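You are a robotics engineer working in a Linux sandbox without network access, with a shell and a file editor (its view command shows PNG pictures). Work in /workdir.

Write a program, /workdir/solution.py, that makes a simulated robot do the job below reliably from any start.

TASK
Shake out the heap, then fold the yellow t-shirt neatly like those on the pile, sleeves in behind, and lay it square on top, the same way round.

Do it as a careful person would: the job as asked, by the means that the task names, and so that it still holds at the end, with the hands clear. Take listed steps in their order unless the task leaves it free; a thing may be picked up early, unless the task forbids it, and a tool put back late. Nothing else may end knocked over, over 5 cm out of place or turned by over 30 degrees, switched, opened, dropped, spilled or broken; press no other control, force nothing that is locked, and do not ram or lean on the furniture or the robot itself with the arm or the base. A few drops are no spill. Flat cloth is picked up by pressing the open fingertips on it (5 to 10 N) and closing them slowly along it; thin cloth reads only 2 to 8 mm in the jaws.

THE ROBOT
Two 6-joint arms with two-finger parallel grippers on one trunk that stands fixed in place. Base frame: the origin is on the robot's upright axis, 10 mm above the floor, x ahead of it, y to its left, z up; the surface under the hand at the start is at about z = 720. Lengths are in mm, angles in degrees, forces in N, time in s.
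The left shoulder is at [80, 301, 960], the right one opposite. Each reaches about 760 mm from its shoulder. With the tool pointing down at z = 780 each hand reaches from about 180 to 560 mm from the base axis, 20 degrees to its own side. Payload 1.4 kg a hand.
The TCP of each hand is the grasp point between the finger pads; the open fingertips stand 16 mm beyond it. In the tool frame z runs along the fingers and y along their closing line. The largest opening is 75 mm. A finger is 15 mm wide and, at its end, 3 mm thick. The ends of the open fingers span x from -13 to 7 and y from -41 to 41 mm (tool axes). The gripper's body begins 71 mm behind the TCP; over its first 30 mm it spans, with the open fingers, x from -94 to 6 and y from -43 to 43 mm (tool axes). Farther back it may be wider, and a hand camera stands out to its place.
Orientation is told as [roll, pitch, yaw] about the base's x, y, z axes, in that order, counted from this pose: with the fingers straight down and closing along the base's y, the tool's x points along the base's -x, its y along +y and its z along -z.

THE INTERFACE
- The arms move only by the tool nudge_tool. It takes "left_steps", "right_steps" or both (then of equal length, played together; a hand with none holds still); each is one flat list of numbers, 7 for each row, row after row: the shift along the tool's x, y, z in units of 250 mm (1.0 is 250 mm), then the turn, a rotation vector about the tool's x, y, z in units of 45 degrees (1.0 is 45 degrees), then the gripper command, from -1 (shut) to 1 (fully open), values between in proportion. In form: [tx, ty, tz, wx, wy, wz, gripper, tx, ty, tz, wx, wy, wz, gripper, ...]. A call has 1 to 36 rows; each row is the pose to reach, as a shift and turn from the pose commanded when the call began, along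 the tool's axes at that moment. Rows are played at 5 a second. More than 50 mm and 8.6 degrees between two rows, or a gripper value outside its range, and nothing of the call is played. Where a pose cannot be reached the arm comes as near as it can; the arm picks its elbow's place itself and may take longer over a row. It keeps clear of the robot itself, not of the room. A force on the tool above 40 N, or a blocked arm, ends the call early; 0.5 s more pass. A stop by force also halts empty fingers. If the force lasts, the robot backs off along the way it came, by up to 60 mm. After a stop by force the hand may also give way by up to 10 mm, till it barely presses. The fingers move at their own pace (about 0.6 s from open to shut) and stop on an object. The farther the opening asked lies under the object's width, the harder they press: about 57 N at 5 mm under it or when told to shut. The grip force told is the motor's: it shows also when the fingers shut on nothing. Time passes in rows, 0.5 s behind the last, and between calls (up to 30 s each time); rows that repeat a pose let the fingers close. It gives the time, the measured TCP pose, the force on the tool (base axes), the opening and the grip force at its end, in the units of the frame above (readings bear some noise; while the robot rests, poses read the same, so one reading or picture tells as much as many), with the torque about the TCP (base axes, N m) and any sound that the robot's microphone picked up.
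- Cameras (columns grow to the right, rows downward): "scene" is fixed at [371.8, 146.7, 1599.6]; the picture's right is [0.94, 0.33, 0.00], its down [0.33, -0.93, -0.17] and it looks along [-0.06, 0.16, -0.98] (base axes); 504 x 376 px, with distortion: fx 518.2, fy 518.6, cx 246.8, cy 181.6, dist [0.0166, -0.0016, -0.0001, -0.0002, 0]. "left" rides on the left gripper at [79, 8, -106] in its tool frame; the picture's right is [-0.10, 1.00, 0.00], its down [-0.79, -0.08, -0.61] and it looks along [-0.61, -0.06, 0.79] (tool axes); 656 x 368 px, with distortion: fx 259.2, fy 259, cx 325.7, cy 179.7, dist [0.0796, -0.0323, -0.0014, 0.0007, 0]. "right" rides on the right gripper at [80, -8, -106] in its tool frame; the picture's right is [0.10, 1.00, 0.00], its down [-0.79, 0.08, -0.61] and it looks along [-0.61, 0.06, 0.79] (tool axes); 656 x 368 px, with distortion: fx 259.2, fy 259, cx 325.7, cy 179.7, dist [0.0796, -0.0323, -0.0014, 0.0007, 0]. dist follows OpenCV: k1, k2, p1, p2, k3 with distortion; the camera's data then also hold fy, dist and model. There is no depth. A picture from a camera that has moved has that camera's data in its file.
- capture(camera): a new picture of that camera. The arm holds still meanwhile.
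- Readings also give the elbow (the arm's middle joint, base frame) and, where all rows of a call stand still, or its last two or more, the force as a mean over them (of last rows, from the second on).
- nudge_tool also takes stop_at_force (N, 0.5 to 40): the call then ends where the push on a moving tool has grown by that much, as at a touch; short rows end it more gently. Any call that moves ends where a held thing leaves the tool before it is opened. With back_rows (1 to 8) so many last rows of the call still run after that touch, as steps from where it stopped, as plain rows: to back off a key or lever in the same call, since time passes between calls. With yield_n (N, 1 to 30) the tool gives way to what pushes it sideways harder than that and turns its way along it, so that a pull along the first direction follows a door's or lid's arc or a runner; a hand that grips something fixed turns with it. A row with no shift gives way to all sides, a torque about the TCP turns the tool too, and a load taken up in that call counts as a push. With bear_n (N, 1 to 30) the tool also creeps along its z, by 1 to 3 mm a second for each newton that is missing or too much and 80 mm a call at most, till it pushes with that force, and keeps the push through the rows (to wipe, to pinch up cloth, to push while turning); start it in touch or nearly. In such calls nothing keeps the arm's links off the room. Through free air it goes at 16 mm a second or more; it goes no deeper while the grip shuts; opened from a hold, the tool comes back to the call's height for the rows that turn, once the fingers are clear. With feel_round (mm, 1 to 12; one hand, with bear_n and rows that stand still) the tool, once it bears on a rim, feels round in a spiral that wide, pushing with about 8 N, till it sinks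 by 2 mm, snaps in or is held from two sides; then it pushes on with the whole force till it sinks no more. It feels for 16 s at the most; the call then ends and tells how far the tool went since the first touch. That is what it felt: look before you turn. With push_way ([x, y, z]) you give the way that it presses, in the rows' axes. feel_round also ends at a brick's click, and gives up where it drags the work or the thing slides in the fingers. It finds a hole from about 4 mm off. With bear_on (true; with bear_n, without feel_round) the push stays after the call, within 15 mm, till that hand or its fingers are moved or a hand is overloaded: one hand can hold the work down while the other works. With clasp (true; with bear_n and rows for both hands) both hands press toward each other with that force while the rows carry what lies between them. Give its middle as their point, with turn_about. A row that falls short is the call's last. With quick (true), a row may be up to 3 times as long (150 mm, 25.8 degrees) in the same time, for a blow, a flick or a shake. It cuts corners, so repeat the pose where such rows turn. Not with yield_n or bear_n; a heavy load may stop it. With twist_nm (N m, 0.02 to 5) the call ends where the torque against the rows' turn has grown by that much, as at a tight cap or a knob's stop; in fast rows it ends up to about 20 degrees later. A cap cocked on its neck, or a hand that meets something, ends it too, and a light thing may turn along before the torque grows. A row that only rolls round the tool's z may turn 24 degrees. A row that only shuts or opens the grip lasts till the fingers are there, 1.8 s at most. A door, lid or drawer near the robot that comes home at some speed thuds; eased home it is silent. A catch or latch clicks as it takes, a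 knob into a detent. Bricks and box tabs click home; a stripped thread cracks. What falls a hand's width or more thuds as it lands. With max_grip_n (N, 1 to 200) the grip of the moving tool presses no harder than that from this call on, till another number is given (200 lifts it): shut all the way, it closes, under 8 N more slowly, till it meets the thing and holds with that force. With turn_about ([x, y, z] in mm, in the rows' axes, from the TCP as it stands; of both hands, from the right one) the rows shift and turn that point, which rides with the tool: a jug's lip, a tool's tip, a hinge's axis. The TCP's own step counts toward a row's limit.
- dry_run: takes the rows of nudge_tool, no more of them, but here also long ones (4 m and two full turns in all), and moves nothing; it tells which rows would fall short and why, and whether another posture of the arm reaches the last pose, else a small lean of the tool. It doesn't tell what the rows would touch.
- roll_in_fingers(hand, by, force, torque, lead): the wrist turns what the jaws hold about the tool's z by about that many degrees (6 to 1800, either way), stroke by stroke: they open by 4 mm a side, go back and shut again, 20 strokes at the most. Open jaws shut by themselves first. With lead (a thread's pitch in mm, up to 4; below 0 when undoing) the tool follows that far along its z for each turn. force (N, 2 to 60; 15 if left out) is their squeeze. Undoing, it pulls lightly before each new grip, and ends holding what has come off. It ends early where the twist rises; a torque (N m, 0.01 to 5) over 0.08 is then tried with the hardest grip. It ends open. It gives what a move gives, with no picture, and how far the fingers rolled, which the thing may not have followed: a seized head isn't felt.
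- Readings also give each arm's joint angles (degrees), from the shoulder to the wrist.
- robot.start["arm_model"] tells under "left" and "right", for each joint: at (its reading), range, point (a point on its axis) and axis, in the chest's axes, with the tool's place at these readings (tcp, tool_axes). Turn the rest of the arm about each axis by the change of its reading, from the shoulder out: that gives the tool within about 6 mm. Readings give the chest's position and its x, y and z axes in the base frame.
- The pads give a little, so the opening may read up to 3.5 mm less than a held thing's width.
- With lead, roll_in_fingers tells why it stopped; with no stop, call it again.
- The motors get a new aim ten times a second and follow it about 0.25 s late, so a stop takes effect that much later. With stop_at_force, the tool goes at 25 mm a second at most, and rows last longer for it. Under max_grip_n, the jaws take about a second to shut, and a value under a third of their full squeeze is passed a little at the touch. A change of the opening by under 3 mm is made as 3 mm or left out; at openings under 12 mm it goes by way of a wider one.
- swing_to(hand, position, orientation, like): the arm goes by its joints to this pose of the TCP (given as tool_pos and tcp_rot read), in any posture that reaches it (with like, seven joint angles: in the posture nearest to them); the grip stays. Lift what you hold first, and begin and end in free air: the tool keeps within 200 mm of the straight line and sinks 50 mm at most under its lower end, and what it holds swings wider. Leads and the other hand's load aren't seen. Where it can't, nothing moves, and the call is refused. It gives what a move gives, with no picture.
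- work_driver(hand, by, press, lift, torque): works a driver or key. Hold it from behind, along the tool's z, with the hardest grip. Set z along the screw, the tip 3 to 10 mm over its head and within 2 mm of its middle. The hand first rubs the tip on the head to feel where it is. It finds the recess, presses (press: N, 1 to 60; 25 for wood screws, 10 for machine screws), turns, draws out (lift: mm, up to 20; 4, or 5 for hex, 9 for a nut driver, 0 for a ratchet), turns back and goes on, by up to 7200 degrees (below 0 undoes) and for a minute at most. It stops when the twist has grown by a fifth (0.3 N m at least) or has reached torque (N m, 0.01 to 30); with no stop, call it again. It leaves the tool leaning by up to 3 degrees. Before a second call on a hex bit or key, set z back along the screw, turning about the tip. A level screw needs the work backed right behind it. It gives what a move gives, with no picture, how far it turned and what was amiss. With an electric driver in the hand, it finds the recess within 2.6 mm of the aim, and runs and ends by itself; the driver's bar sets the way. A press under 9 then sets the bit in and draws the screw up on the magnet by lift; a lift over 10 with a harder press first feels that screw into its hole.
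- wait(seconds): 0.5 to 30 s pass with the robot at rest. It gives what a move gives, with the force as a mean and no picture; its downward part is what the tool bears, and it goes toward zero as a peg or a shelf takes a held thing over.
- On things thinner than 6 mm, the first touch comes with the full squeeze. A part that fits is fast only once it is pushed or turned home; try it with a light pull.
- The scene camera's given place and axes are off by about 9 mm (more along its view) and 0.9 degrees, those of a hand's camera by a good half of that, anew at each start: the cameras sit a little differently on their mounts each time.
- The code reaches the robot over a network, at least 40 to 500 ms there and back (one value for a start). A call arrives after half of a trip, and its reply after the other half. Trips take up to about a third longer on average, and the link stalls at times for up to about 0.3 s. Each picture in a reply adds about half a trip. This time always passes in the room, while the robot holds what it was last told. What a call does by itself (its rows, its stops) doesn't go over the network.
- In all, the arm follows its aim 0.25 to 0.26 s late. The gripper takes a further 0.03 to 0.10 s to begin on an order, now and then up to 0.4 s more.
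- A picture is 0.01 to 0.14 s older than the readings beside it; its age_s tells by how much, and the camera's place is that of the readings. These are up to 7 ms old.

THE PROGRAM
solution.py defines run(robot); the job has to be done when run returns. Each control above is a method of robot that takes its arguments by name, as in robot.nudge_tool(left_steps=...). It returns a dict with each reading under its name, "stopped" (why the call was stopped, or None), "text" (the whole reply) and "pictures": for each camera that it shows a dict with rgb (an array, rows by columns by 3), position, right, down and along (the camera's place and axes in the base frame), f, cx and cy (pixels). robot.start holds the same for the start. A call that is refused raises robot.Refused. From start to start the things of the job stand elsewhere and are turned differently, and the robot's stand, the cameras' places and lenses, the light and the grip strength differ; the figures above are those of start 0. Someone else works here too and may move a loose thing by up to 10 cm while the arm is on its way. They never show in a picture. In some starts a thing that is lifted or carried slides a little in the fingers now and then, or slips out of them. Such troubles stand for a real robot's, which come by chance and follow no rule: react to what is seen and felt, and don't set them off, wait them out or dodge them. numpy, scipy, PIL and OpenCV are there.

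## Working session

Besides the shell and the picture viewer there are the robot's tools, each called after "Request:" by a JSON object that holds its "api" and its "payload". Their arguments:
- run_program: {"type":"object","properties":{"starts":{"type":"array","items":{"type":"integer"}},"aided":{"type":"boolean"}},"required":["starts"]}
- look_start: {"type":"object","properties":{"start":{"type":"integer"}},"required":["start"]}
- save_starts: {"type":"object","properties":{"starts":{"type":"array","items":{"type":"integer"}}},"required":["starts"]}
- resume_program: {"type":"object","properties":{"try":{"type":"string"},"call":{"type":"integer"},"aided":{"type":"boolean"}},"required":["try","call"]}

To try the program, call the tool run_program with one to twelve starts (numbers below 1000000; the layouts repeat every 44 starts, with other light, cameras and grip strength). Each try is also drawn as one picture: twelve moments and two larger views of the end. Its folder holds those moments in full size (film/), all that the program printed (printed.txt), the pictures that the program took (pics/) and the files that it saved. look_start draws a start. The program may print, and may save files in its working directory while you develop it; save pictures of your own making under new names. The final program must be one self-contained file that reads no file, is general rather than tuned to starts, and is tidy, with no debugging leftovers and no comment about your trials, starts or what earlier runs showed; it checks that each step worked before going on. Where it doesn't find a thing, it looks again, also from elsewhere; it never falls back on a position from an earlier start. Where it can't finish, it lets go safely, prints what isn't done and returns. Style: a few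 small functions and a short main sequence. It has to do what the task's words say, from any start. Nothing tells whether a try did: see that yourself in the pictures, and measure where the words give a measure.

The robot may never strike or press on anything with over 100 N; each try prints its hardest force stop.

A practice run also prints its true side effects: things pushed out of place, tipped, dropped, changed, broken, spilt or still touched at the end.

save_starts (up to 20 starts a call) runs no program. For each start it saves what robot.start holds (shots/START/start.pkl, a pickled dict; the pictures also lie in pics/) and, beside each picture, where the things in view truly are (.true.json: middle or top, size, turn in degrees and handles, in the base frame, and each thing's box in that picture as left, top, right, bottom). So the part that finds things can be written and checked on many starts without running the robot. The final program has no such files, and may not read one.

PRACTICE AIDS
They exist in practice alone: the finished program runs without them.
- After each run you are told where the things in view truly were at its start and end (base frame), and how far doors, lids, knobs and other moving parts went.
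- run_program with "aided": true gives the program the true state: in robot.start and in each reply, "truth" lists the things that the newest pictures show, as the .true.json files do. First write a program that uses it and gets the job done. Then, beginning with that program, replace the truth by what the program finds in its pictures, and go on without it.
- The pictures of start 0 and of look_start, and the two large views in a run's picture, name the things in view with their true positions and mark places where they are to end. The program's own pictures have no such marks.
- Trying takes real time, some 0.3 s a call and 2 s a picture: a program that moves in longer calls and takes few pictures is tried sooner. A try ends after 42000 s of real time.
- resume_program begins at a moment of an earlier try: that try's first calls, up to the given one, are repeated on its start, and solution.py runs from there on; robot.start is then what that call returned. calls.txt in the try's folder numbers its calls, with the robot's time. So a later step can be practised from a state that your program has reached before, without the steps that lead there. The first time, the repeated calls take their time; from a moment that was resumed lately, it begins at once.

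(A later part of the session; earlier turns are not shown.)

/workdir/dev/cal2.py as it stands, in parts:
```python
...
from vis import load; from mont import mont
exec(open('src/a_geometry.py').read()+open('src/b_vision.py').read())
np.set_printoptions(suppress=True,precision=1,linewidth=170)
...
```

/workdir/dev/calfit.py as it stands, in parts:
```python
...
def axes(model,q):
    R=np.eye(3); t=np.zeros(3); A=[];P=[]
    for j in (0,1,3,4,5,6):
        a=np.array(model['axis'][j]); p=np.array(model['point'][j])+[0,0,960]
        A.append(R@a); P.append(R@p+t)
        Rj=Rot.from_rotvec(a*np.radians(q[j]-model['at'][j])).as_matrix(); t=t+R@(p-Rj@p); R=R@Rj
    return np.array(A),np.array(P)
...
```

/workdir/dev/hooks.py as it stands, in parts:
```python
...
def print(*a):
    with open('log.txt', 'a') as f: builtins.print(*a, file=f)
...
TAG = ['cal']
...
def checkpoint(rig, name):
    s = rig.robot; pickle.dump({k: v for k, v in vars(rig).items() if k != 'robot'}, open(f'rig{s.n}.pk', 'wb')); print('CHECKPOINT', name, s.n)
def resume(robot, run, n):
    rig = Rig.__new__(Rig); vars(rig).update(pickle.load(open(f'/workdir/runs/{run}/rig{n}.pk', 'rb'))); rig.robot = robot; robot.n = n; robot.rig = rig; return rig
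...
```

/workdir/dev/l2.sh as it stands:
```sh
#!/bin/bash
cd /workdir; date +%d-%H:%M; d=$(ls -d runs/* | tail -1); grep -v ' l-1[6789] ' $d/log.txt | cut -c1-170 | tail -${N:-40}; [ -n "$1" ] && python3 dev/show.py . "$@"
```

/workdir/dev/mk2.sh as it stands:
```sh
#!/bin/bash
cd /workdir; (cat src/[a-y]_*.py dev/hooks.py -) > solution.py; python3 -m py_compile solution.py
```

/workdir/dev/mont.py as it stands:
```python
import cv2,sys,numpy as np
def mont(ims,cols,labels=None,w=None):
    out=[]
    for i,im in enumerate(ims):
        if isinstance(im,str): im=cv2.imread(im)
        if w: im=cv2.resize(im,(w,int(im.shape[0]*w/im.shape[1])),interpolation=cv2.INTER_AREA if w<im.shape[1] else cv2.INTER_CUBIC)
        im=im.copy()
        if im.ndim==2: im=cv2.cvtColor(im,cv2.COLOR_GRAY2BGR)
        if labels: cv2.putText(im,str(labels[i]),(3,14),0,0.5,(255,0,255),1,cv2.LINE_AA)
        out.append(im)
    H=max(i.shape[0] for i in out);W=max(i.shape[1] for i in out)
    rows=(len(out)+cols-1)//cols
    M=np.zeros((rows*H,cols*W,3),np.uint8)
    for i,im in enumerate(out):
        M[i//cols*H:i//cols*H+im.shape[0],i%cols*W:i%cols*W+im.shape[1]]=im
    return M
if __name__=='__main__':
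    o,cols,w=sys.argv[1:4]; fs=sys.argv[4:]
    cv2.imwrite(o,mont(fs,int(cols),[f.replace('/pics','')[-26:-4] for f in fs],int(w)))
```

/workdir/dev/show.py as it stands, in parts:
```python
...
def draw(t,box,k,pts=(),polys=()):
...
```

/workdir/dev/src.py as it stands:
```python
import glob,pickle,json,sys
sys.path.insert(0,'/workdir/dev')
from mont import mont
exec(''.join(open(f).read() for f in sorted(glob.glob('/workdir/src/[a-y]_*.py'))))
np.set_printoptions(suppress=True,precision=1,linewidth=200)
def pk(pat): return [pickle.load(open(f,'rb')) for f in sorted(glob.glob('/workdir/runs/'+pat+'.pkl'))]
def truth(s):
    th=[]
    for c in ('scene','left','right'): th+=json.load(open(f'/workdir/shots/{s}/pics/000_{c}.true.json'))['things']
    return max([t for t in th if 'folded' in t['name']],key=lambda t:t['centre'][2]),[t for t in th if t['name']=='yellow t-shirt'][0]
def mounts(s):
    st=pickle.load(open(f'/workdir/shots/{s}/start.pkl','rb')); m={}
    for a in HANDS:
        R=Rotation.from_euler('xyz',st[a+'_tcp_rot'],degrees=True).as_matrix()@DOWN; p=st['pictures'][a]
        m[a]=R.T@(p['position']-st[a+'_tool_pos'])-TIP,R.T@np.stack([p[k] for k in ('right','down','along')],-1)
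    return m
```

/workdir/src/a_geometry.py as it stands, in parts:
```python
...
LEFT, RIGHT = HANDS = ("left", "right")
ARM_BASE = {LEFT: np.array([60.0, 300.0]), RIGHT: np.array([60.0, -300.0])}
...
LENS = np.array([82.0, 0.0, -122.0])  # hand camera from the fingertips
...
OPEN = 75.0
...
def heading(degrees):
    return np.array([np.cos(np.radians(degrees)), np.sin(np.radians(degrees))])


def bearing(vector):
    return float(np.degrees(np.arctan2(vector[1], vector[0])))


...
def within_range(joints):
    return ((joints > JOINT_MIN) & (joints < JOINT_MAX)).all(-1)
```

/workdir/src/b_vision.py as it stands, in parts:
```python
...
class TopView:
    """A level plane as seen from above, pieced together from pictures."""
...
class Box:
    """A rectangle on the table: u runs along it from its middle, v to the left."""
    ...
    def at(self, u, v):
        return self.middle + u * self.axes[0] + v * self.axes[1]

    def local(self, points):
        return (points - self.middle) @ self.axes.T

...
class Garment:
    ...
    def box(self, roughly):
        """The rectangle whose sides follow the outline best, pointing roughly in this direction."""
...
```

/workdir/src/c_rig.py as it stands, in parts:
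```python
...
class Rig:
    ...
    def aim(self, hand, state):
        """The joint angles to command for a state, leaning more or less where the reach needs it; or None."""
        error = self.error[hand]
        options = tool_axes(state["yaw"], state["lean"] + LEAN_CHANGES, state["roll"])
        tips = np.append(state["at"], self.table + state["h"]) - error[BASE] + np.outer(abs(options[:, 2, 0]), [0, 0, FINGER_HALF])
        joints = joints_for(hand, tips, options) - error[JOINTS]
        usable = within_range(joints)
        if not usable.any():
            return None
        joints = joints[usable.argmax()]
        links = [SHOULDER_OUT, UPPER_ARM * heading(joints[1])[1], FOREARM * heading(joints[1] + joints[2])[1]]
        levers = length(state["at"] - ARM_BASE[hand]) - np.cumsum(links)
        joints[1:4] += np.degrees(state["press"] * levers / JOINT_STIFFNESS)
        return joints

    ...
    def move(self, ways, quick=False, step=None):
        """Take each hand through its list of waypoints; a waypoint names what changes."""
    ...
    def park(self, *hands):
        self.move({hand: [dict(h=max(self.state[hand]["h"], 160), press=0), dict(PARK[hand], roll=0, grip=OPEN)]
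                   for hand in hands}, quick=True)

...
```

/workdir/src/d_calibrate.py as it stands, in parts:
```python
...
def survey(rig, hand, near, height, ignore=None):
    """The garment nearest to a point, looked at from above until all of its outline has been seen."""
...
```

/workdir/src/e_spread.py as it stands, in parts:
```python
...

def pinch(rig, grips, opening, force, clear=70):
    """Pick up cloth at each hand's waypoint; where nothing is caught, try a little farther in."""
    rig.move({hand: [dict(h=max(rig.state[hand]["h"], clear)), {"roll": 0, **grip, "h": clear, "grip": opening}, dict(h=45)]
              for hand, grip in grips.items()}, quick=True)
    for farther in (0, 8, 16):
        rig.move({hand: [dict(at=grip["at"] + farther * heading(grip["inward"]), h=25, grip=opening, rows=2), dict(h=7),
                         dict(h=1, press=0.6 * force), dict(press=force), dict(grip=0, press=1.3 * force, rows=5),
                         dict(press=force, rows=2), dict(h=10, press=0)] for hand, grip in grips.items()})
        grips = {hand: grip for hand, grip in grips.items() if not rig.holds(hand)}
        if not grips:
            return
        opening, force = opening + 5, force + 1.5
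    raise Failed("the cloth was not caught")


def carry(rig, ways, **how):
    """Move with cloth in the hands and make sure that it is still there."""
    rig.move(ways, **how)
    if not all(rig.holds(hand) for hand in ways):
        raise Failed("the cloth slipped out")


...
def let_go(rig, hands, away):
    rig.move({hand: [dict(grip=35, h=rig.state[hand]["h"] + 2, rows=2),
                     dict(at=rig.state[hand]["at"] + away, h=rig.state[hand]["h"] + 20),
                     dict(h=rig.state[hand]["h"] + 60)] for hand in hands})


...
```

```bash
cd /workdir; dev/l2.sh sd 5 1.7 200 720 150 670
```

```text
04-03:00
[129] survey sd area 142128 print 0.000 ([[250, 266], [261, 569], [563, 610], [573, 194], [672, 413]], 0.94, 31)
turn in [  51.5 -142.6]
roll 55
[130 t=177 w=10] L [299 274  48] l1 e[5 2 3] g29.9 
[131 t=180 w=36] L [295 274   9] l0 e[ 1  2 -1] g2.9 
[132 t=183 w=61] L [299 375  19] l0 e[ 2 -3 -1] g2.9 
[133 t=186 w=76] L [299 413 100] l12 e[ 0  0 -2] g15.7 
[141] survey sd area 125904 print 0.000 ([[266, 392], [260, 569], [563, 610], [529, 203], [666, 407]], 0.84, 33)
turn in [ 271.8 -204.9]
roll 25
[142 t=197 w=85] L [514 203  47] l1 e[2 1 2] g29.6 
[143 t=201 w=97] L [508 204   7] l-1 e[-4  2 -3] g0.0 
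[144 t=204 w=122] L [510 211   4] l-0 e[-2  1 -6] g2.3 
[145 t=208 w=145] L [554 432  24] l17 e[-1  1  2] g2.3 
[146 t=210 w=158] L [554 466  99] l26 e[-2  0 -5] g15.9 
[152] survey sd area 105808 print 0.000 ([[271, 401], [260, 569], [563, 610], [564, 430], [668, 409]], 0.7, 35)
turn in [ 57.4 145.8]
roll 55
[153 t=218 w=165] L [312 565  52] l1 e[2 5 7] g30.2 
[154 t=222 w=180] L [308 559   8] l-0 e[-2 -1 -2] g2.3 
[155 t=225 w=199] L [306 449  21] l0 e[0 1 1] g2.0 
[156 t=227 w=209] L [304 414  97] l-1 e[-1  1 -3] g16.2 
[160] survey sd area 87088 print 0.000 ([[267, 407], [263, 466], [520, 603], [562, 431], [666, 415]], 0.58, 35)
turn in [268.3 183.2]
roll 55
[161 t=233 w=214] L [521 592  39] l14 e[-1  2 -9] g30.2 
[162 t=236 w=234] L [521 588  13] l13 e[ 0 -2  0] g2.9 
[163 t=240 w=259] L [549 402  24] l4 e[-1  0  4] g2.6 
[164 t=242 w=271] L [550 369  98] l11 e[ 1  2 -3] g15.4 
[168] survey sd area 73320 print 0.000 ([[267, 407], [258, 449], [555, 406], [564, 424], [666, 415]], 0.49, 44)
[448.7 412.8] -0.16673055839454262 [415.  174.8]
CHECKPOINT strip 168
```

View /workdir/view/a.png

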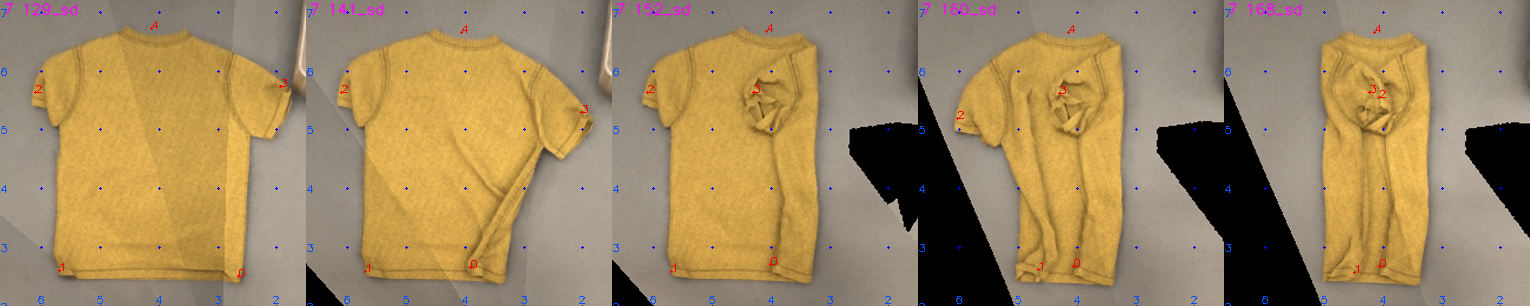

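```bash
cd /workdir; cat >> src/f_fold.py <<'E'


def slide(rig, box, grip, path):
    """Bear on the cloth at a point of a box with open fingers and take it through poses (place, direction)."""
    yaw = bearing(path[-1][0] - ARM_BASE[LEFT]) - (path[-1][1] - box.direction) / 2
    rig.move({LEFT: [dict(at=box.at(*grip), h=110, yaw=yaw, lean=0, roll=0, grip=OPEN), dict(h=50)]}, quick=True)
    rig.move({LEFT: [dict(h=25), dict(h=10, press=2, rows=2)]
              + [dict(at=at, yaw=yaw + direction - box.direction) for at, direction in path]
              + [{}, dict(h=30, press=0, rows=2), dict(h=100)]}, step=25)


def swing(rig, strip, turned=100):
    """Turn the strip until it lies across in front of the robot, its hem to the right."""
    grip = 270
    start = strip.at(grip - strip.size[0] / 2, 0)
    path = [(np.array([max(240 + 284 * heading(turn - 18)[0], 335), y]), turn)
            for turn, y in np.linspace((strip.direction, start[1]), (turned + 12, 510), 8)[1:]]
    slide(rig, strip, (grip - strip.size[0] / 2, 0), path)


def in_file(middle, direction, span, h, lean):
    """Waypoints for both hands across a strip that points to the left: the right hand is the nearer one."""
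    across = Box(middle, direction)
    return {LEFT: dict(at=across.at(0, -span / 2), h=h, yaw=direction - 180, lean=15, inward=direction),
            RIGHT: dict(at=across.at(0, span / 2), h=h, yaw=direction - 18, lean=lean, inward=direction)}


def together(waypoints):
    return {hand: [point[hand] for point in waypoints] for hand in HANDS}


def fold_across(rig, strip, edge):
    """Lay the hem over toward the collar, so that the fold comes to lie at the edge's place."""
    span = strip.size[1] - 50
    pinch(rig, in_file(strip.at(24 - strip.size[0] / 2, 0), strip.direction, span, 0, 28), 36, 4.5)
    way = [(-20, 90), (-110, 170), (-50, 195), (10, 195), (70, 170), (120, 120), (150, 70), (160, 40)]
    carry(rig, together([in_file(edge.at(u, 0), edge.direction, span, h, min(35 + h / 5, 55)) for u, h in way]), step=30)
    let_go(rig, HANDS, (0, 0))
E
python3 dev/fake.py <<'E'
rig.park(LEFT,RIGHT)
swing(rig,Box((449,413),0,(415,175)))
fold_across(rig,Box((335,450),95,(415,175)),Box((335,190),95))
E
dev/mk2.sh <<'E'
def main(robot):
    rig = resume(robot, '037_start7', 168); pile = Box(*rig.pb); TAG[0]='sd'
    swing(rig, Box((448.7,412.8),0,(415,175)))
    b = survey(rig, LEFT, np.array([335,450]), 8, pile).box(90); print(b.middle, b.direction, b.size)
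    checkpoint(rig, 'swung')
E
```

```text
rows 6 gap 193@0 camh 328 camx 999 l [227. 635. 967.] lean -0..10 r [ 284. -480.  987.] lean -0..10
rows 5 gap 578@2 camh 172 camx 354 l [509. 414. 796.] lean -0..7
rows 26 gap 585@0 camh 127 camx 309 l [335. 507. 846.] lean -1..-0
rows 10 gap 27@8 camh 119 camx 209 l [413. 280. 792.] lean -0..15 r [286. 252. 792.] lean 10..29
rows 13 gap 34@0 camh 51 camx 254 l [413. 280. 757.] lean 15..15 r [286. 252. 757.] lean 24..28
rows 26 gap 41@0 camh 80 camx 227 l [383. 362. 787.] lean 15..15 r [256. 331. 786.] lean 33..55
rows 4 gap 53@3 camh 81 camx 226 l [383. 362. 847.] lean 15..15 r [256. 331. 846.] lean 43..45
```

Request:
{"api": "resume_program", "payload": {"try": "037_start7", "call": 168, "aided": true}}

```text
start 7: the program ran to its end; ended at 270 s after 16 calls; force stops 0; side effects: none; picture: runs/038_start7/film.png
truly, at the start (base frame, mm): yellow t-shirt middle [401.0, 321.0, 771.0], its own corners (two of the hem, then the upper outer ends) [[406.0, 242.0, 741.0], [397.0, 314.0, 741.0], [499.0, 371.0, 741.0], [324.0, 266.0, 741.0]], the middle of its top edge [423.0, 405.0, 745.0], 20% lying open; folded yellow t-shirt middle [319.0, -70.0, 771.0], turned -103.0 degrees; folded yellow t-shirt middle [329.0, -70.0, 750.0], turned -105.0 degrees
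truly, at the end (base frame, mm): yellow t-shirt middle [325.0, 460.0, 749.0], its own corners (two of the hem, then the upper outer ends) [[218.0, 304.0, 763.0], [186.0, 325.0, 759.0], [366.0, 515.0, 776.0], [355.0, 533.0, 754.0]], the middle of its top edge [400.0, 626.0, 742.0], 46% lying open; folded yellow t-shirt middle [319.0, -70.0, 771.0], turned -103.0 degrees; folded yellow t-shirt middle [329.0, -70.0, 750.0], turned -105.0 degrees
CRASH
```

```bash
cd /workdir; dev/l2.sh sd 5 1.5 150 600 100 750
```

```text
04-03:06
[169 t=248 w=1] L [512 419  54] l0 e[1 6 4] g74.8 
[170 t=254 w=40] L [336 509  97] l-0 e[ 1 -1 -3] g74.8 
Traceback (most recent call last):
  File "solution.py", line 778, in run
    try: main(Spy(robot))
         ~~~~^^^^^^^^^^^^
  File "solution.py", line 790, in main
    b = survey(rig, LEFT, np.array([335,450]), 8, pile).box(90); print(b.middle, b.direction, b.size)
        ~~~~~~^^^^^^^^^^^^^^^^^^^^^^^^^^^^^^^^^^^^^^^^^
  File "solution.py", line 782, in survey
    g = _survey(rig, hand, near, height, ignore); s = rig.robot
  File "solution.py", line 485, in survey
    raise Failed("the garment could not be seen whole")
<run_path>.Failed: the garment could not be seen whole
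Traceback (most recent call last):
  File "/workdir/dev/show.py", line 30, in <module>
    cv2.imwrite('/workdir/view/a.png',mont(ims,int(cols),lab))
                                      ~~~~^^^^^^^^^^^^^^^^^^^
  File "/workdir/dev/mont.py", line 11, in mont
    H=max(i.shape[0] for i in out);W=max(i.shape[1] for i in out)
ValueError: max() iterable argument is empty
```

View /workdir/view/a.png

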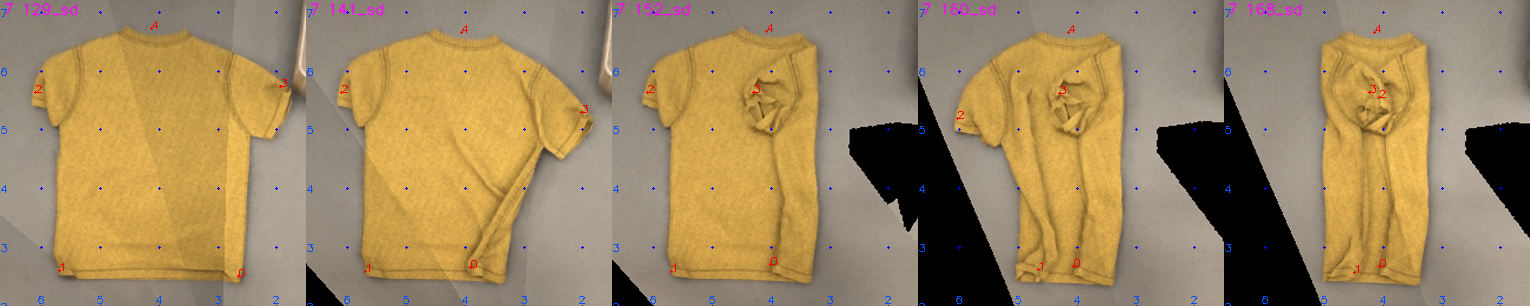

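```bash
cd /workdir; python3 - <<'E'
exec(open('/workdir/dev/src.py').read())
from show import *
P=pk('038_start7/*'); v=TopView(P,P[0]['zt']+8,low=(60,-480))
im=draw(dict(rgb=v.rgb.astype('u1'),low=v.low,cell=2,shirt=P[-1]['shirt']),[60,600,100,800],1.5); cv2.imwrite('view/a.png',im)
E
```

```text
(no output)
```

View /workdir/view/a.png

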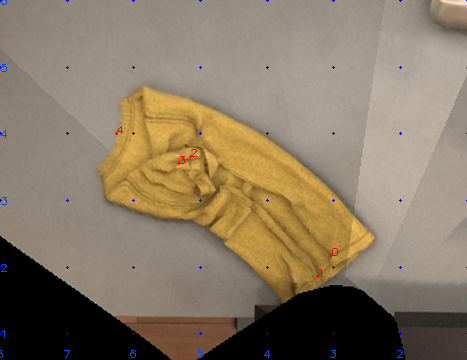

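```bash
cd /workdir
python3 - <<'E'
s=open('src/f_fold.py').read()
s=s[:s.index('def slide')]+'''def slide(rig, start, end, yaw, turn, h=10):
    """Bear on the cloth with the open left hand, and shift and turn it on the table."""
    rig.move({LEFT: [dict(at=start, h=110, yaw=yaw, lean=0, roll=0, grip=OPEN), dict(h=55)]}, quick=True)
    rig.move({LEFT: [dict(h=h + 15), dict(h=h, press=2, rows=2), dict(at=end, yaw=yaw + turn), {},
                     dict(h=h + 20, press=0, rows=2), dict(h=100)]}, step=25)


def pair(middle, direction, span, h, **more):
    """Waypoints for both hands side by side, facing in a direction."""
    left, right = Box(middle, direction).at(0, span / 2), Box(middle, direction).at(0, -span / 2)
    return {LEFT: dict(at=left, h=h, yaw=direction, lean=-10, **more),
            RIGHT: dict(at=right, h=h, yaw=bearing(right - ARM_BASE[RIGHT]), lean=min(35 + h / 5, 55), **more)}


def together(waypoints):
    return {hand: [point[hand] for point in waypoints] for hand in HANDS}


def fold_across(rig, strip):
    """Lift the hem, which draws the strip nearer, and lay it over toward the collar."""
    span = strip.size[1] - 50
    pinch(rig, pair(strip.at(24 - strip.size[0] / 2, 0), strip.direction, span, 0, inward=strip.direction), 36, 4.5)
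    edge = Box((275, 285), 15)
    way = [(0, 40, 90), (-10, 0, 200), (50, 0, 195), (105, 0, 160), (150, 0, 105), (170, 0, 60)]
    carry(rig, together([pair(edge.at(u, v), edge.direction, span, h) for u, v, h in way]), step=30)
    let_go(rig, HANDS, (0, 0))
'''
open('src/f_fold.py','w').write(s)
E
python3 dev/fake.py <<'E'
rig.park(LEFT,RIGHT)
slide(rig,np.array([290,413.]),np.array([295,355.]),0,10)
fold_across(rig,Box((455,380),9,(415,175)))
E
dev/mk2.sh <<'E'
def main(robot):
    rig = resume(robot, '037_start7', 168); pile = Box(*rig.pb); TAG[0]='sd'
    slide(rig,np.array([290,413.]),np.array([295,355.]),0,10)
    b = survey(rig, LEFT, np.array([400,380]), 8, pile).box(0); print(b.middle, b.direction, b.size)
    checkpoint(rig, 'slid')
    fold_across(rig, b); rig.park(RIGHT)
    b = survey(rig, LEFT, np.array([400,330]), 15, pile).box(0); print(b.middle, b.direction, b.size)
    checkpoint(rig, 'packet')
E
```

```text
rows 6 gap 193@0 camh 328 camx 999 l [227. 635. 967.] lean -0..10 r [ 284. -480.  987.] lean -0..10
rows 4 gap 514@2 camh 177 camx 186 l [287. 413. 801.] lean -0..7
rows 13 gap 501@12 camh 131 camx 207 l [292. 354. 846.] lean -0..-0
rows 10 gap 79@8 camh 104 camx 194 l [264. 413. 793.] lean -10..-0 r [279. 279. 792.] lean 10..35
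rows 13 gap 85@0 camh 34 camx 204 l [264. 413. 758.] lean -10..-10 r [279. 279. 757.] lean 30..35
rows 18 gap 105@0 camh 82 camx 191 l [423. 389. 808.] lean -10..-10 r [447. 257. 806.] lean 41..55
rows 4 gap 106@0 camh 88 camx 365 l [423. 389. 868.] lean -10..-10 r [447. 257. 866.] lean 48..51
```

```bash
cd /workdir; python3 - <<'E'
s=open('src/c_rig.py').read()
s=s.replace("        usable = within_range(joints)\n","        usable = within_range(joints) & (abs(tips + options @ LENS) > TRUNK).any(-1)\n")
open('src/c_rig.py','w').write(s)
s=open('src/a_geometry.py').read()
s=s.replace("DOWN = ","TRUNK = np.array([197, 520, 930])  # a hand camera has to stay beyond one of these\nDOWN = ")
open('src/a_geometry.py','w').write(s)
E
dev/mk2.sh <<'E'
def main(robot):
    rig = resume(robot, '037_start7', 168); pile = Box(*rig.pb); TAG[0]='sd'
    slide(rig,np.array([290,413.]),np.array([295,355.]),0,10)
    b = survey(rig, LEFT, np.array([400,380]), 8, pile).box(0); print(b.middle, b.direction, b.size)
    checkpoint(rig, 'slid')
    fold_across(rig, b); rig.park(RIGHT)
    b = survey(rig, LEFT, np.array([400,330]), 15, pile).box(0); print(b.middle, b.direction, b.size)
    checkpoint(rig, 'packet')
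E
```

```text
(no output)
```

Request:
{"api": "resume_program", "payload": {"try": "037_start7", "call": 168, "aided": true}}

```text
start 7: the program ran to its end; ended at 276 s after 15 calls; force stops 0; side effects: none; picture: runs/039_start7/film.png
truly, at the start (base frame, mm): yellow t-shirt middle [401.0, 321.0, 771.0], its own corners (two of the hem, then the upper outer ends) [[406.0, 242.0, 741.0], [397.0, 314.0, 741.0], [499.0, 371.0, 741.0], [324.0, 266.0, 741.0]], the middle of its top edge [423.0, 405.0, 745.0], 20% lying open; folded yellow t-shirt middle [319.0, -70.0, 771.0], turned -103.0 degrees; folded yellow t-shirt middle [329.0, -70.0, 750.0], turned -105.0 degrees
truly, at the end (base frame, mm): yellow t-shirt middle [435.0, 350.0, 759.0], its own corners (two of the hem, then the upper outer ends) [[449.0, 306.0, 803.0], [435.0, 337.0, 805.0], [441.0, 348.0, 767.0], [440.0, 371.0, 750.0]], the middle of its top edge [543.0, 392.0, 742.0], 26% lying open
```

```bash
cd /workdir; dev/l2.sh sd 5 1.3 180 720 130 560
```

```text
04-03:09
[169 t=248 w=1] L [295 415  58] l0 e[5 2 3] g74.8 
[170 t=252 w=13] L [293 355  98] l-0 e[-2  0 -2] g74.8 
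[174] survey sd area 73020 print 0.000 ([[265, 355], [257, 389], [554, 405], [562, 424], [665, 419]], 0.49, 44)
[448. 399.] 6.472547414739606 [415.3 173.3]
CHECKPOINT slid 174
[175 t=259 w=18] L [262 442  50] l-10 e[3 2 3] g36.2 R [276 317  47] l40 e[ 4  0 -4] g35.7 
[176 t=263 w=38] L [257 440  11] l-10 e[-1  0  0] g6.1 R [273 319  18] l40 e[1 2 1] g3.2 
[177 t=268 w=70] L [424 387  65] l-10 e[ 0 -2  3] g3.5 R [453 272  60] l50 e[-2  2 -7] g3.2 
[178 t=269 w=79] L [420 387 123] l-10 e[-3 -2  1] g35.1 R [454 271 121] l52 e[-1  1 -7] g35.1 
[179 t=272 w=80] R [ 288 -488  242] l10 e[-2 -8  0] g75.1 
[183] survey sd area 37044 print 0.000 ([[449, 306], [435, 337], [441, 348], [440, 371], [543, 392]], 0.26, 77)
[438.5 354.1] 15.451918329826471 [198.6 187.8]
CHECKPOINT packet 183
```

View /workdir/view/a.png

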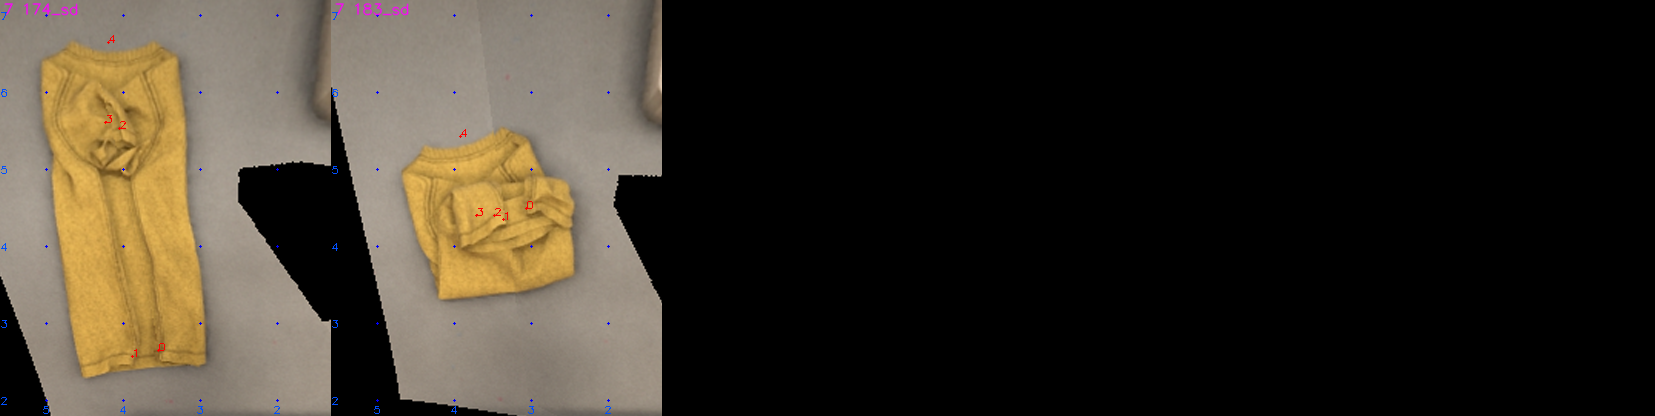

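```bash
cd /workdir; python3 - <<'E'
s=open('src/f_fold.py').read()
s=s.replace("edge = Box((275, 285), 15)","edge = Box((245, 270), 17)")
s=s.replace("way = [(0, 40, 90), (-10, 0, 200), (50, 0, 195), (105, 0, 160), (150, 0, 105), (170, 0, 60)]","way = [(20, 30, 70), (0, -25, 160), (0, -10, 275), (70, 0, 215), (130, 0, 160), (185, 0, 100), (215, 0, 55)]")
open('src/f_fold.py','w').write(s)
E
dev/mk2.sh <<'E'
def main(robot):
    rig = resume(robot, '039_start7', 174); pile = Box(*rig.pb); TAG[0]='sd'
    fold_across(rig, Box((448,399),6.5,(415,173))); rig.park(RIGHT)
    b = survey(rig, LEFT, np.array([400,330]), 15, pile).box(0); print(b.middle, b.direction, b.size)
    checkpoint(rig, 'packet')
E
```

```text
(no output)
```

Request:
{"api": "resume_program", "payload": {"try": "039_start7", "call": 174, "aided": true}}

```text
start 7: the program ran to its end; ended at 277 s after 9 calls; force stops 0; side effects: none; picture: runs/040_start7/film.png
truly, at the start (base frame, mm): yellow t-shirt middle [401.0, 321.0, 771.0], its own corners (two of the hem, then the upper outer ends) [[406.0, 242.0, 741.0], [397.0, 314.0, 741.0], [499.0, 371.0, 741.0], [324.0, 266.0, 741.0]], the middle of its top edge [423.0, 405.0, 745.0], 20% lying open; folded yellow t-shirt middle [319.0, -70.0, 771.0], turned -103.0 degrees; folded yellow t-shirt middle [329.0, -70.0, 750.0], turned -105.0 degrees
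truly, at the end (base frame, mm): yellow t-shirt middle [380.0, 331.0, 757.0], its own corners (two of the hem, then the upper outer ends) [[471.0, 316.0, 780.0], [457.0, 341.0, 771.0], [348.0, 302.0, 762.0], [334.0, 331.0, 748.0]], the middle of its top edge [435.0, 342.0, 741.0], 24% lying open
```

```bash
cd /workdir; dev/l2.sh sd 1 0.8 170
```

```text
04-03:11
[175 t=259 w=2] L [262 442  52] l-10 e[4 2 5] g36.2 R [276 317  49] l40 e[ 3  0 -3] g35.7 
[176 t=263 w=25] L [257 439  11] l-11 e[-2 -1 -1] g4.1 R [275 318  17] l40 e[2 1 1] g3.2 
[177 t=269 w=73] L [434 390  59] l-10 e[ 1 -2  3] g4.1 R [463 274  55] l52 e[-6  0 -8] g3.2 
[178 t=270 w=85] L [430 390 117] l-10 e[-2 -2  0] g35.4 R [468 276 120] l55 e[ 0  2 -3] g35.1 
[179 t=273 w=87] R [ 288 -487  242] l10 e[-2 -7  0] g75.1 
[183] survey sd area 35140 print 0.000 ([[471, 316], [457, 341], [348, 302], [334, 331], [435, 342]], 0.24, 56)
[385.  330.3] 9.733610971435205 [201.2 175. ]
CHECKPOINT packet 183
```

View /workdir/view/a.png

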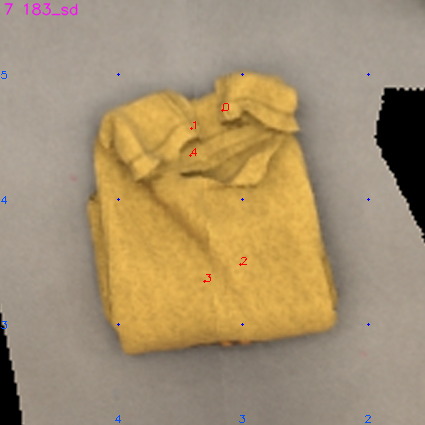

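```bash
cd /workdir; dev/mk2.sh <<'E'
def main(robot):
    rig = resume(robot, '040_start7', 183); pile = Box(*rig.pb); TAG[0]='sd'
    slide(rig,np.array([368,328.]),np.array([365,290.]),-85,170,h=14)
    b = survey(rig, LEFT, np.array([360,300]), 15, pile).box(-30); print(b.middle, b.direction, b.size)
    checkpoint(rig, 'twisted')
E
```

```text
(no output)
```

Request:
{"api": "resume_program", "payload": {"try": "040_start7", "call": 183, "aided": true}}

```text
start 7: the program ran to its end; ended at 292 s after 6 calls; force stops 0; side effects: none; picture: runs/041_start7/film.png
truly, at the start (base frame, mm): yellow t-shirt middle [401.0, 321.0, 771.0], its own corners (two of the hem, then the upper outer ends) [[406.0, 242.0, 741.0], [397.0, 314.0, 741.0], [499.0, 371.0, 741.0], [324.0, 266.0, 741.0]], the middle of its top edge [423.0, 405.0, 745.0], 20% lying open; folded yellow t-shirt middle [319.0, -70.0, 771.0], turned -103.0 degrees; folded yellow t-shirt middle [329.0, -70.0, 750.0], turned -105.0 degrees
truly, at the end (base frame, mm): yellow t-shirt middle [382.0, 298.0, 755.0], its own corners (two of the hem, then the upper outer ends) [[325.0, 369.0, 777.0], [319.0, 343.0, 765.0], [424.0, 298.0, 758.0], [413.0, 268.0, 749.0]], the middle of its top edge [336.0, 331.0, 741.0], 24% lying open; folded yellow t-shirt middle [319.0, -70.0, 771.0], turned -103.0 degrees
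```

```bash
cd /workdir; dev/l2.sh sd 1 0.8 170
```

```text
04-03:16
[184 t=279 w=1] L [374 333  58] l-0 e[5 5 3] g75.1 
[185 t=286 w=57] L [363 288  98] l-1 e[-2 -2 -2] g75.1 
[189] survey sd area 34616 print 0.000 ([[325, 369], [319, 343], [424, 298], [413, 268], [336, 331]], 0.24, 51)
[357.7 300.9] -34.51463905627907 [198.2 174.4]
CHECKPOINT twisted 189
```

View /workdir/view/a.png

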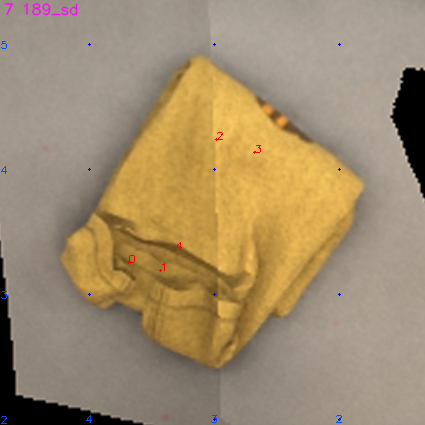

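```bash
cd /workdir; cat >> src/f_fold.py <<'E'


def lay_on_pile(rig, crease, pile, height):
    """Lift the packet by the line of its fold and lay it on the pile, collar first, which turns it face up."""
    span, half = pile.size[1] - 50, pile.size[0] / 2
    grips = pair(crease.middle, crease.direction, span, 0, inward=crease.direction + 180)
    grips[RIGHT]["lean"] = 25
    pinch(rig, grips, 36, 4.5, floor=8)

    def held(box, u, h, lean):
        turn = box.direction - crease.direction
        return {hand: dict(at=box.at(u, side * span / 2), h=h, yaw=grips[hand]["yaw"] + turn, lean=lean)
                for hand, side in ((LEFT, 1), (RIGHT, -1))}

    top = height + 2 * half
    carry(rig, together([held(crease, -30, 90, 10), held(crease, -90, 180, 10), held(crease, -110, top + 60, 10)]), step=30)
    snap(rig, 'hang')  # DEV
    carry(rig, together([held(pile, half + 25, top + 50, 15), held(pile, half + 25, top - 5, 15), held(pile, half + 25, top - 5, 15)]), step=30)
    snap(rig, 'hang')  # DEV
    carry(rig, together([held(pile, half - 20, top - 30, 15), held(pile, 20 - half, height + 45, 25), held(pile, 5 - half, height + 18, 30)]), step=25)
    let_go(rig, HANDS, -15 * pile.axes[0])
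E
python3 - <<'E'
s=open('/workdir/src/e_spread.py').read()
s=s.replace("opening, force, clear=70):","opening, force, clear=70, floor=0):").replace("dict(h=45)]","dict(h=floor + 45)]").replace("h=25, grip=opening, rows=2), dict(h=7),","h=floor + 25, grip=opening, rows=2), dict(h=floor + 7),").replace("dict(h=1, press","dict(h=floor + 1, press").replace("dict(h=10, press=0)]","dict(h=floor + 10, press=0)]")
open('/workdir/src/e_spread.py','w').write(s)
E
python3 dev/fake.py <<'E'
snap=lambda *a:0
rig.park(LEFT,RIGHT); b=Box((357.7,300.9),-34.5,(198,174))
lay_on_pile(rig,Box(b.at(99-55,0),-34.5),Box((311,-68),-13,(212,180)),42)
E
dev/mk2.sh <<'E'
def main(robot):
    rig = resume(robot, '041_start7', 189); pile = Box(*rig.pb); TAG[0]='sd'
    b=Box((357.7,300.9),-34.5,(198,174))
    lay_on_pile(rig,Box(b.at(99-55,0),-34.5),pile,rig.ph); rig.park(LEFT)
    b = survey(rig, RIGHT, pile.middle, 55).box(0); print(pile.local(b.middle), b.direction-pile.direction, b.size)
    checkpoint(rig, 'laid')
E
```

```text
rows 6 gap 193@0 camh 328 camx 999 l [227. 635. 967.] lean -0..10 r [ 284. -480.  987.] lean -0..10
rows 9 gap 37@8 camh 131 camx 232 l [431. 330. 801.] lean -10..10 r [352. 214. 800.] lean 10..27
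rows 13 gap 39@0 camh 66 camx 288 l [431. 330. 766.] lean -11..-10 r [352. 214. 765.] lean 21..26
rows 16 gap 37@0 camh 120 camx 241 l [ 333.  397. 1061.] lean -3..20 r [ 259.  272. 1059.] lean 26..53
rows 20 gap 21@18 camh 327 camx 999 l [444. -32. 996.] lean 12..34 r [ 423. -168.  996.] lean 15..48
rows 36 gap -1@2 camh 268 camx 999 l [342.  -8. 923.] lean 15..22 r [ 320. -145.  923.] lean 15..19
rows 36 gap 3@0 camh 208 camx 166 l [276.   7. 870.] lean 19..22 r [ 255. -131.  870.] lean 19..22
rows 32 gap -32@26 camh 171 camx 150 l [228.  18. 809.] lean -14..23 r [ 198. -108.  809.] lean -14..25
rows 8 gap -37@5 camh 200 camx 90 l [203.  24. 867.] lean -13..25 r [ 182. -115.  867.] lean -13..25
```

```bash
cd /workdir; sed -i 's/TRUNK = np.array(\[197, 520, 930\])/TRUNK = np.array([197, 520, 895])/' src/a_geometry.py; python3 - <<'E'
s=open('/workdir/src/f_fold.py').read()
s=s[:s.index('def lay_on_pile')]+'''def astride(box, u, span, h, roll=0):
    """Waypoints for the hands at both sides of a box, closing along it; roll points their tips ahead."""
    return {hand: dict(at=box.at(u, side * span / 2), h=h, yaw=max(box.direction - 90 * side, -105), lean=15, roll=side * roll,
                       inward=box.direction + 180) for hand, side in ((LEFT, 1), (RIGHT, -1))}


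def lay_on_pile(rig, crease, pile, height):
    """Lift the packet by the line of its fold and lay it on the pile, collar first, which turns it face up."""
    span, half = pile.size[1] - 50, pile.size[0] / 2
    pinch(rig, astride(crease, 0, span, 0), 36, 4.5, floor=8)
    top = height + 2 * half
    carry(rig, together([astride(crease, u, span, h) for u, h in ((-30, 90), (-80, 180), (-90, top + 50))]), step=30)
    snap(rig, 'hang')  # DEV
    carry(rig, together([astride(pile, half + 25, span, h) for h in (top + 50, top - 5, top - 5)]), step=30)
    snap(rig, 'hang')  # DEV
    way = [(half - 20, top - 30, 0), (20 - half, height + 45, 0), (5 - half, height + 18, 0)]
    carry(rig, together([astride(pile, u, span, h, roll) for u, h, roll in way]), step=25)
    let_go(rig, HANDS, (0, 0))
'''
open('/workdir/src/f_fold.py','w').write(s)
E
python3 dev/fake.py <<'E'
snap=lambda *a:0
rig.park(LEFT,RIGHT); b=Box((357.7,300.9),-34.5,(198,174))
lay_on_pile(rig,Box(b.at(99-55,0),-34.5),Box((311,-68),-13,(212,180)),42)
E
dev/mk2.sh <<'E'
def main(robot):
    rig = resume(robot, '041_start7', 189); pile = Box(*rig.pb); TAG[0]='sd'
    b=Box((357.7,300.9),-34.5,(198,174))
    lay_on_pile(rig,Box(b.at(99-55,0),-34.5),pile,rig.ph); rig.park(LEFT)
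    b = survey(rig, RIGHT, pile.middle, 55).box(0); print(pile.local(b.middle), b.direction-pile.direction, b.size)
    checkpoint(rig, 'laid')
E
```

```text
rows 6 gap 193@0 camh 328 camx 999 l [227. 635. 967.] lean -0..10 r [ 284. -480.  987.] lean -0..10
rows 9 gap 36@7 camh 129 camx 237 l [433. 336. 800.] lean 10..15 r [352. 214. 800.] lean 10..27
rows 13 gap 29@9 camh 66 camx 280 l [433. 336. 765.] lean 15..16 r [352. 214. 765.] lean 21..26
rows 15 gap 14@14 camh 120 camx 236 l [ 356.  379. 1053.] lean -16..15 r [ 275.  262. 1050.] lean 26..51
rows 20 gap 17@0 camh 289 camx 999 l [456. -21. 995.] lean -12..59 r [ 422. -168.  996.] lean 15..46
rows 15 gap -33@14 camh 159 camx 174 l [229.  25. 807.] lean 15..37 r [ 197. -114.  807.] lean 11..15
rows 4 gap -31@0 camh 160 camx 173 l [229.  25. 867.] lean 15..15 r [ 196. -115.  867.] lean 12..15
```

```bash
cd /workdir; sed -i 's/-105), lean=15, roll/-105), lean=33, roll/' src/f_fold.py
python3 dev/fake.py <<'E'
snap=lambda *a:0
rig.park(LEFT,RIGHT); b=Box((357.7,300.9),-34.5,(198,174))
lay_on_pile(rig,Box(b.at(99-55,0),-34.5),Box((311,-68),-13,(212,180)),42)
E
dev/mk2.sh <<'E'
def main(robot):
    rig = resume(robot, '041_start7', 189); pile = Box(*rig.pb); TAG[0]='sd'
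    b=Box((357.7,300.9),-34.5,(198,174))
    lay_on_pile(rig,Box(b.at(99-55,0),-34.5),pile,rig.ph); rig.park(LEFT)
    b = survey(rig, RIGHT, pile.middle, 55).box(0); print(pile.local(b.middle), b.direction-pile.direction, b.size)
    checkpoint(rig, 'laid')
E
```

```text
rows 6 gap 193@0 camh 328 camx 999 l [227. 635. 967.] lean -0..10 r [ 284. -480.  987.] lean -0..10
rows 11 gap 55@10 camh 116 camx 222 l [433. 337. 800.] lean 10..30 r [351. 213. 800.] lean 10..33
rows 13 gap 55@0 camh 49 camx 272 l [433. 337. 765.] lean 17..18 r [351. 213. 765.] lean 28..33
rows 15 gap 14@14 camh 105 camx 235 l [ 356.  379. 1053.] lean -16..16 r [ 275.  262. 1050.] lean 33..51
rows 20 gap 17@0 camh 289 camx 999 l [456. -21. 995.] lean -12..59 r [ 421. -172.  996.] lean 33..46
rows 16 gap 26@15 camh 123 camx 174 l [230.  29. 807.] lean 33..37 r [ 197. -114.  807.] lean 11..33
rows 7 gap 30@0 camh 124 camx 168 l [230.  29. 867.] lean 33..33 r [ 195. -120.  867.] lean 12..33
```

Request:
{"api": "resume_program", "payload": {"try": "041_start7", "call": 189, "aided": true}}

```text
start 7: the program ran to its end; ended at 329 s after 21 calls; force stops 0; side effects: none; picture: runs/042_start7/film.png
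truly, at the start (base frame, mm): yellow t-shirt middle [401.0, 321.0, 771.0], its own corners (two of the hem, then the upper outer ends) [[406.0, 242.0, 741.0], [397.0, 314.0, 741.0], [499.0, 371.0, 741.0], [324.0, 266.0, 741.0]], the middle of its top edge [423.0, 405.0, 745.0], 20% lying open; folded yellow t-shirt middle [319.0, -70.0, 771.0], turned -103.0 degrees; folded yellow t-shirt middle [329.0, -70.0, 750.0], turned -105.0 degrees
truly, at the end (base frame, mm): yellow t-shirt middle [307.0, -58.0, 792.0], its own corners (two of the hem, then the upper outer ends) [[420.0, 12.0, 744.0], [388.0, -177.0, 796.0], [318.0, -62.0, 794.0], [379.0, -40.0, 797.0]], the middle of its top edge [398.0, -111.0, 787.0], 32% lying open
CRASH
```

```bash
cd /workdir; dev/l2.sh sd 1 0.8 170; ls runs/042_start7 runs/042_start7/film | tr '\n' ' '
```

```text
04-03:25
[190 t=294 w=2] L [433 329  59] l26 e[3 0 2] g36.0 R [363 225  59] l34 e[5 2 0] g35.7 
[191 t=298 w=44] L [430 328  23] l26 e[-1 -1  0] g2.3 R [359 224  22] l33 e[ 1  1 -1] g6.4 
[193] own [[342, 449, 850], [301, 310, 830], [330, 355, 940], [349, 335, 927], [347, 312, 857]] open 0.12 top 324
[194 t=307 w=140] L [442 -36 254] l43 e[-2  1 -2] g2.3 R [ 415 -162  251] l32 e[ 1  1 -3] g3.8 
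[195] own [[433, 20, 774], [413, -163, 774], [429, -86, 875], [446, -59, 830], [449, -119, 795]] open 0.13 top 268
[196 t=312 w=193] L [218  14  69] l33 e[ 2 -2  5] g2.3 R [ 190 -109   62] l19 e[3 1 1] g3.8 
[197 t=314 w=212] L [216  17 123] l33 e[ 0  1 -2] g34.8 R [ 185 -112  124] l32 e[-2 -2  0] g35.4 
[198 t=316 w=213] L [233 643 215] l10 e[ 3  4 -7] g74.8 
Traceback (most recent call last):
  File "solution.py", line 789, in run
    try: main(Spy(robot))
         ~~~~^^^^^^^^^^^^
  File "solution.py", line 802, in main
    b = survey(rig, RIGHT, pile.middle, 55).box(0); print(pile.local(b.middle), b.direction-pile.direction, b.size)
        ~~~~~~^^^^^^^^^^^^^^^^^^^^^^^^^^^^^
  File "solution.py", line 793, in survey
    g = _survey(rig, hand, near, height, ignore); s = rig.robot
  File "solution.py", line 486, in survey
    raise Failed("the garment could not be seen whole")
<run_path>.Failed: the garment could not be seen whole

runs/042_start7: 193_hang_scene.json 193_hang_scene.png 195_hang_scene.json 195_hang_scene.png 200_sd_right.json 200_sd_right.pkl 200_sd_right.png 202_sd_right.json 202_sd_right.pkl 202_sd_right.png 204_sd_right.json 204_sd_right.pkl 204_sd_right.png 206_sd_right.json 206_sd_right.pkl 206_sd_right.png 208_sd_right.json 208_sd_right.pkl 208_sd_right.png 210_sd_right.json 210_sd_right.pkl 210_sd_right.png calls.txt film film.png log.txt pics printed.txt solution.py  runs/042_start7/film: 00_277s.png 01_277s.png 02_294s.png 03_294s.png 04_302s.png 05_302s.png 06_308s.png 07_308s.png 08_324s.png 09_324s.png 10_329s.png 11_329s.png Traceback (most recent call last):
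  File "/workdir/dev/show.py", line 30, in <module>
    cv2.imwrite('/workdir/view/a.png',mont(ims,int(cols),lab))
                                      ~~~~^^^^^^^^^^^^^^^^^^^
  File "/workdir/dev/mont.py", line 11, in mont
    H=max(i.shape[0] for i in out);W=max(i.shape[1] for i in out)
ValueError: max() iterable argument is empty
```

View /workdir/runs/042_start7/film.png

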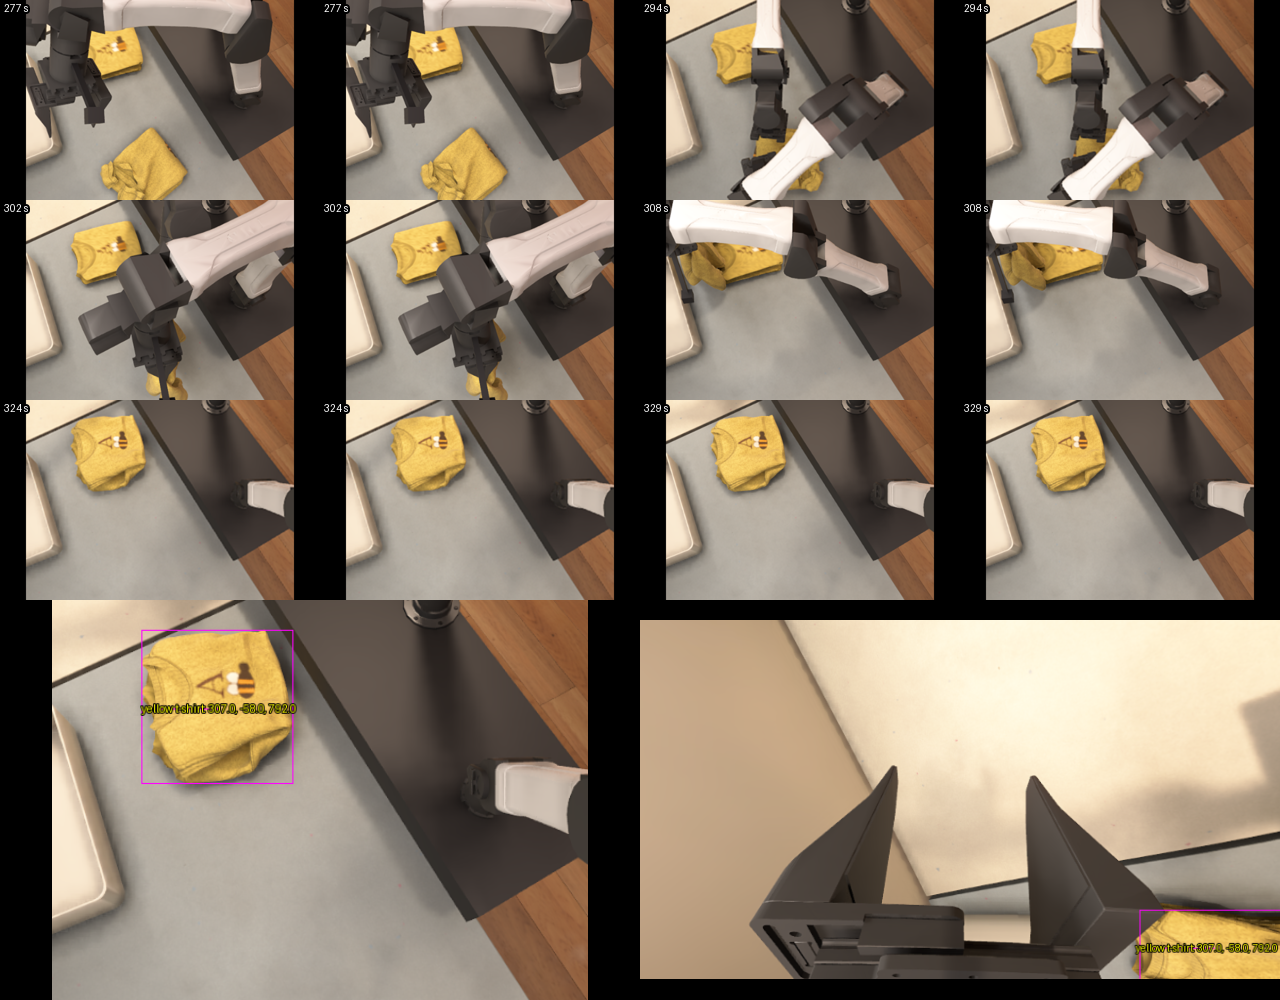

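```bash
cd /workdir; cat > dev/tv.py <<'E'
# tv.py pattern h x0 x1 y0 y1 k
exec(open('/workdir/dev/src.py').read())
from show import *
pat=sys.argv[1]; h,x0,x1,y0,y1,k=map(float,sys.argv[2:8])
P=pk(pat); v=TopView(P,P[0]['zt']+h,low=(60,-480))
im=draw(dict(rgb=v.rgb.astype('u1'),low=v.low,cell=2,shirt=P[-1]['shirt']),[x0,x1,y0,y1],k)
ims=[im]+[cv2.imread(f) for f in sys.argv[8:]]
cv2.imwrite('/workdir/view/a.png',mont(ims,len(ims),['']*len(ims)))
E
python3 dev/tv.py '042_start7/*' 55 120 480 -250 100 0.95 runs/042_start7/19?_hang_scene.png
```

```text
(no output)
```

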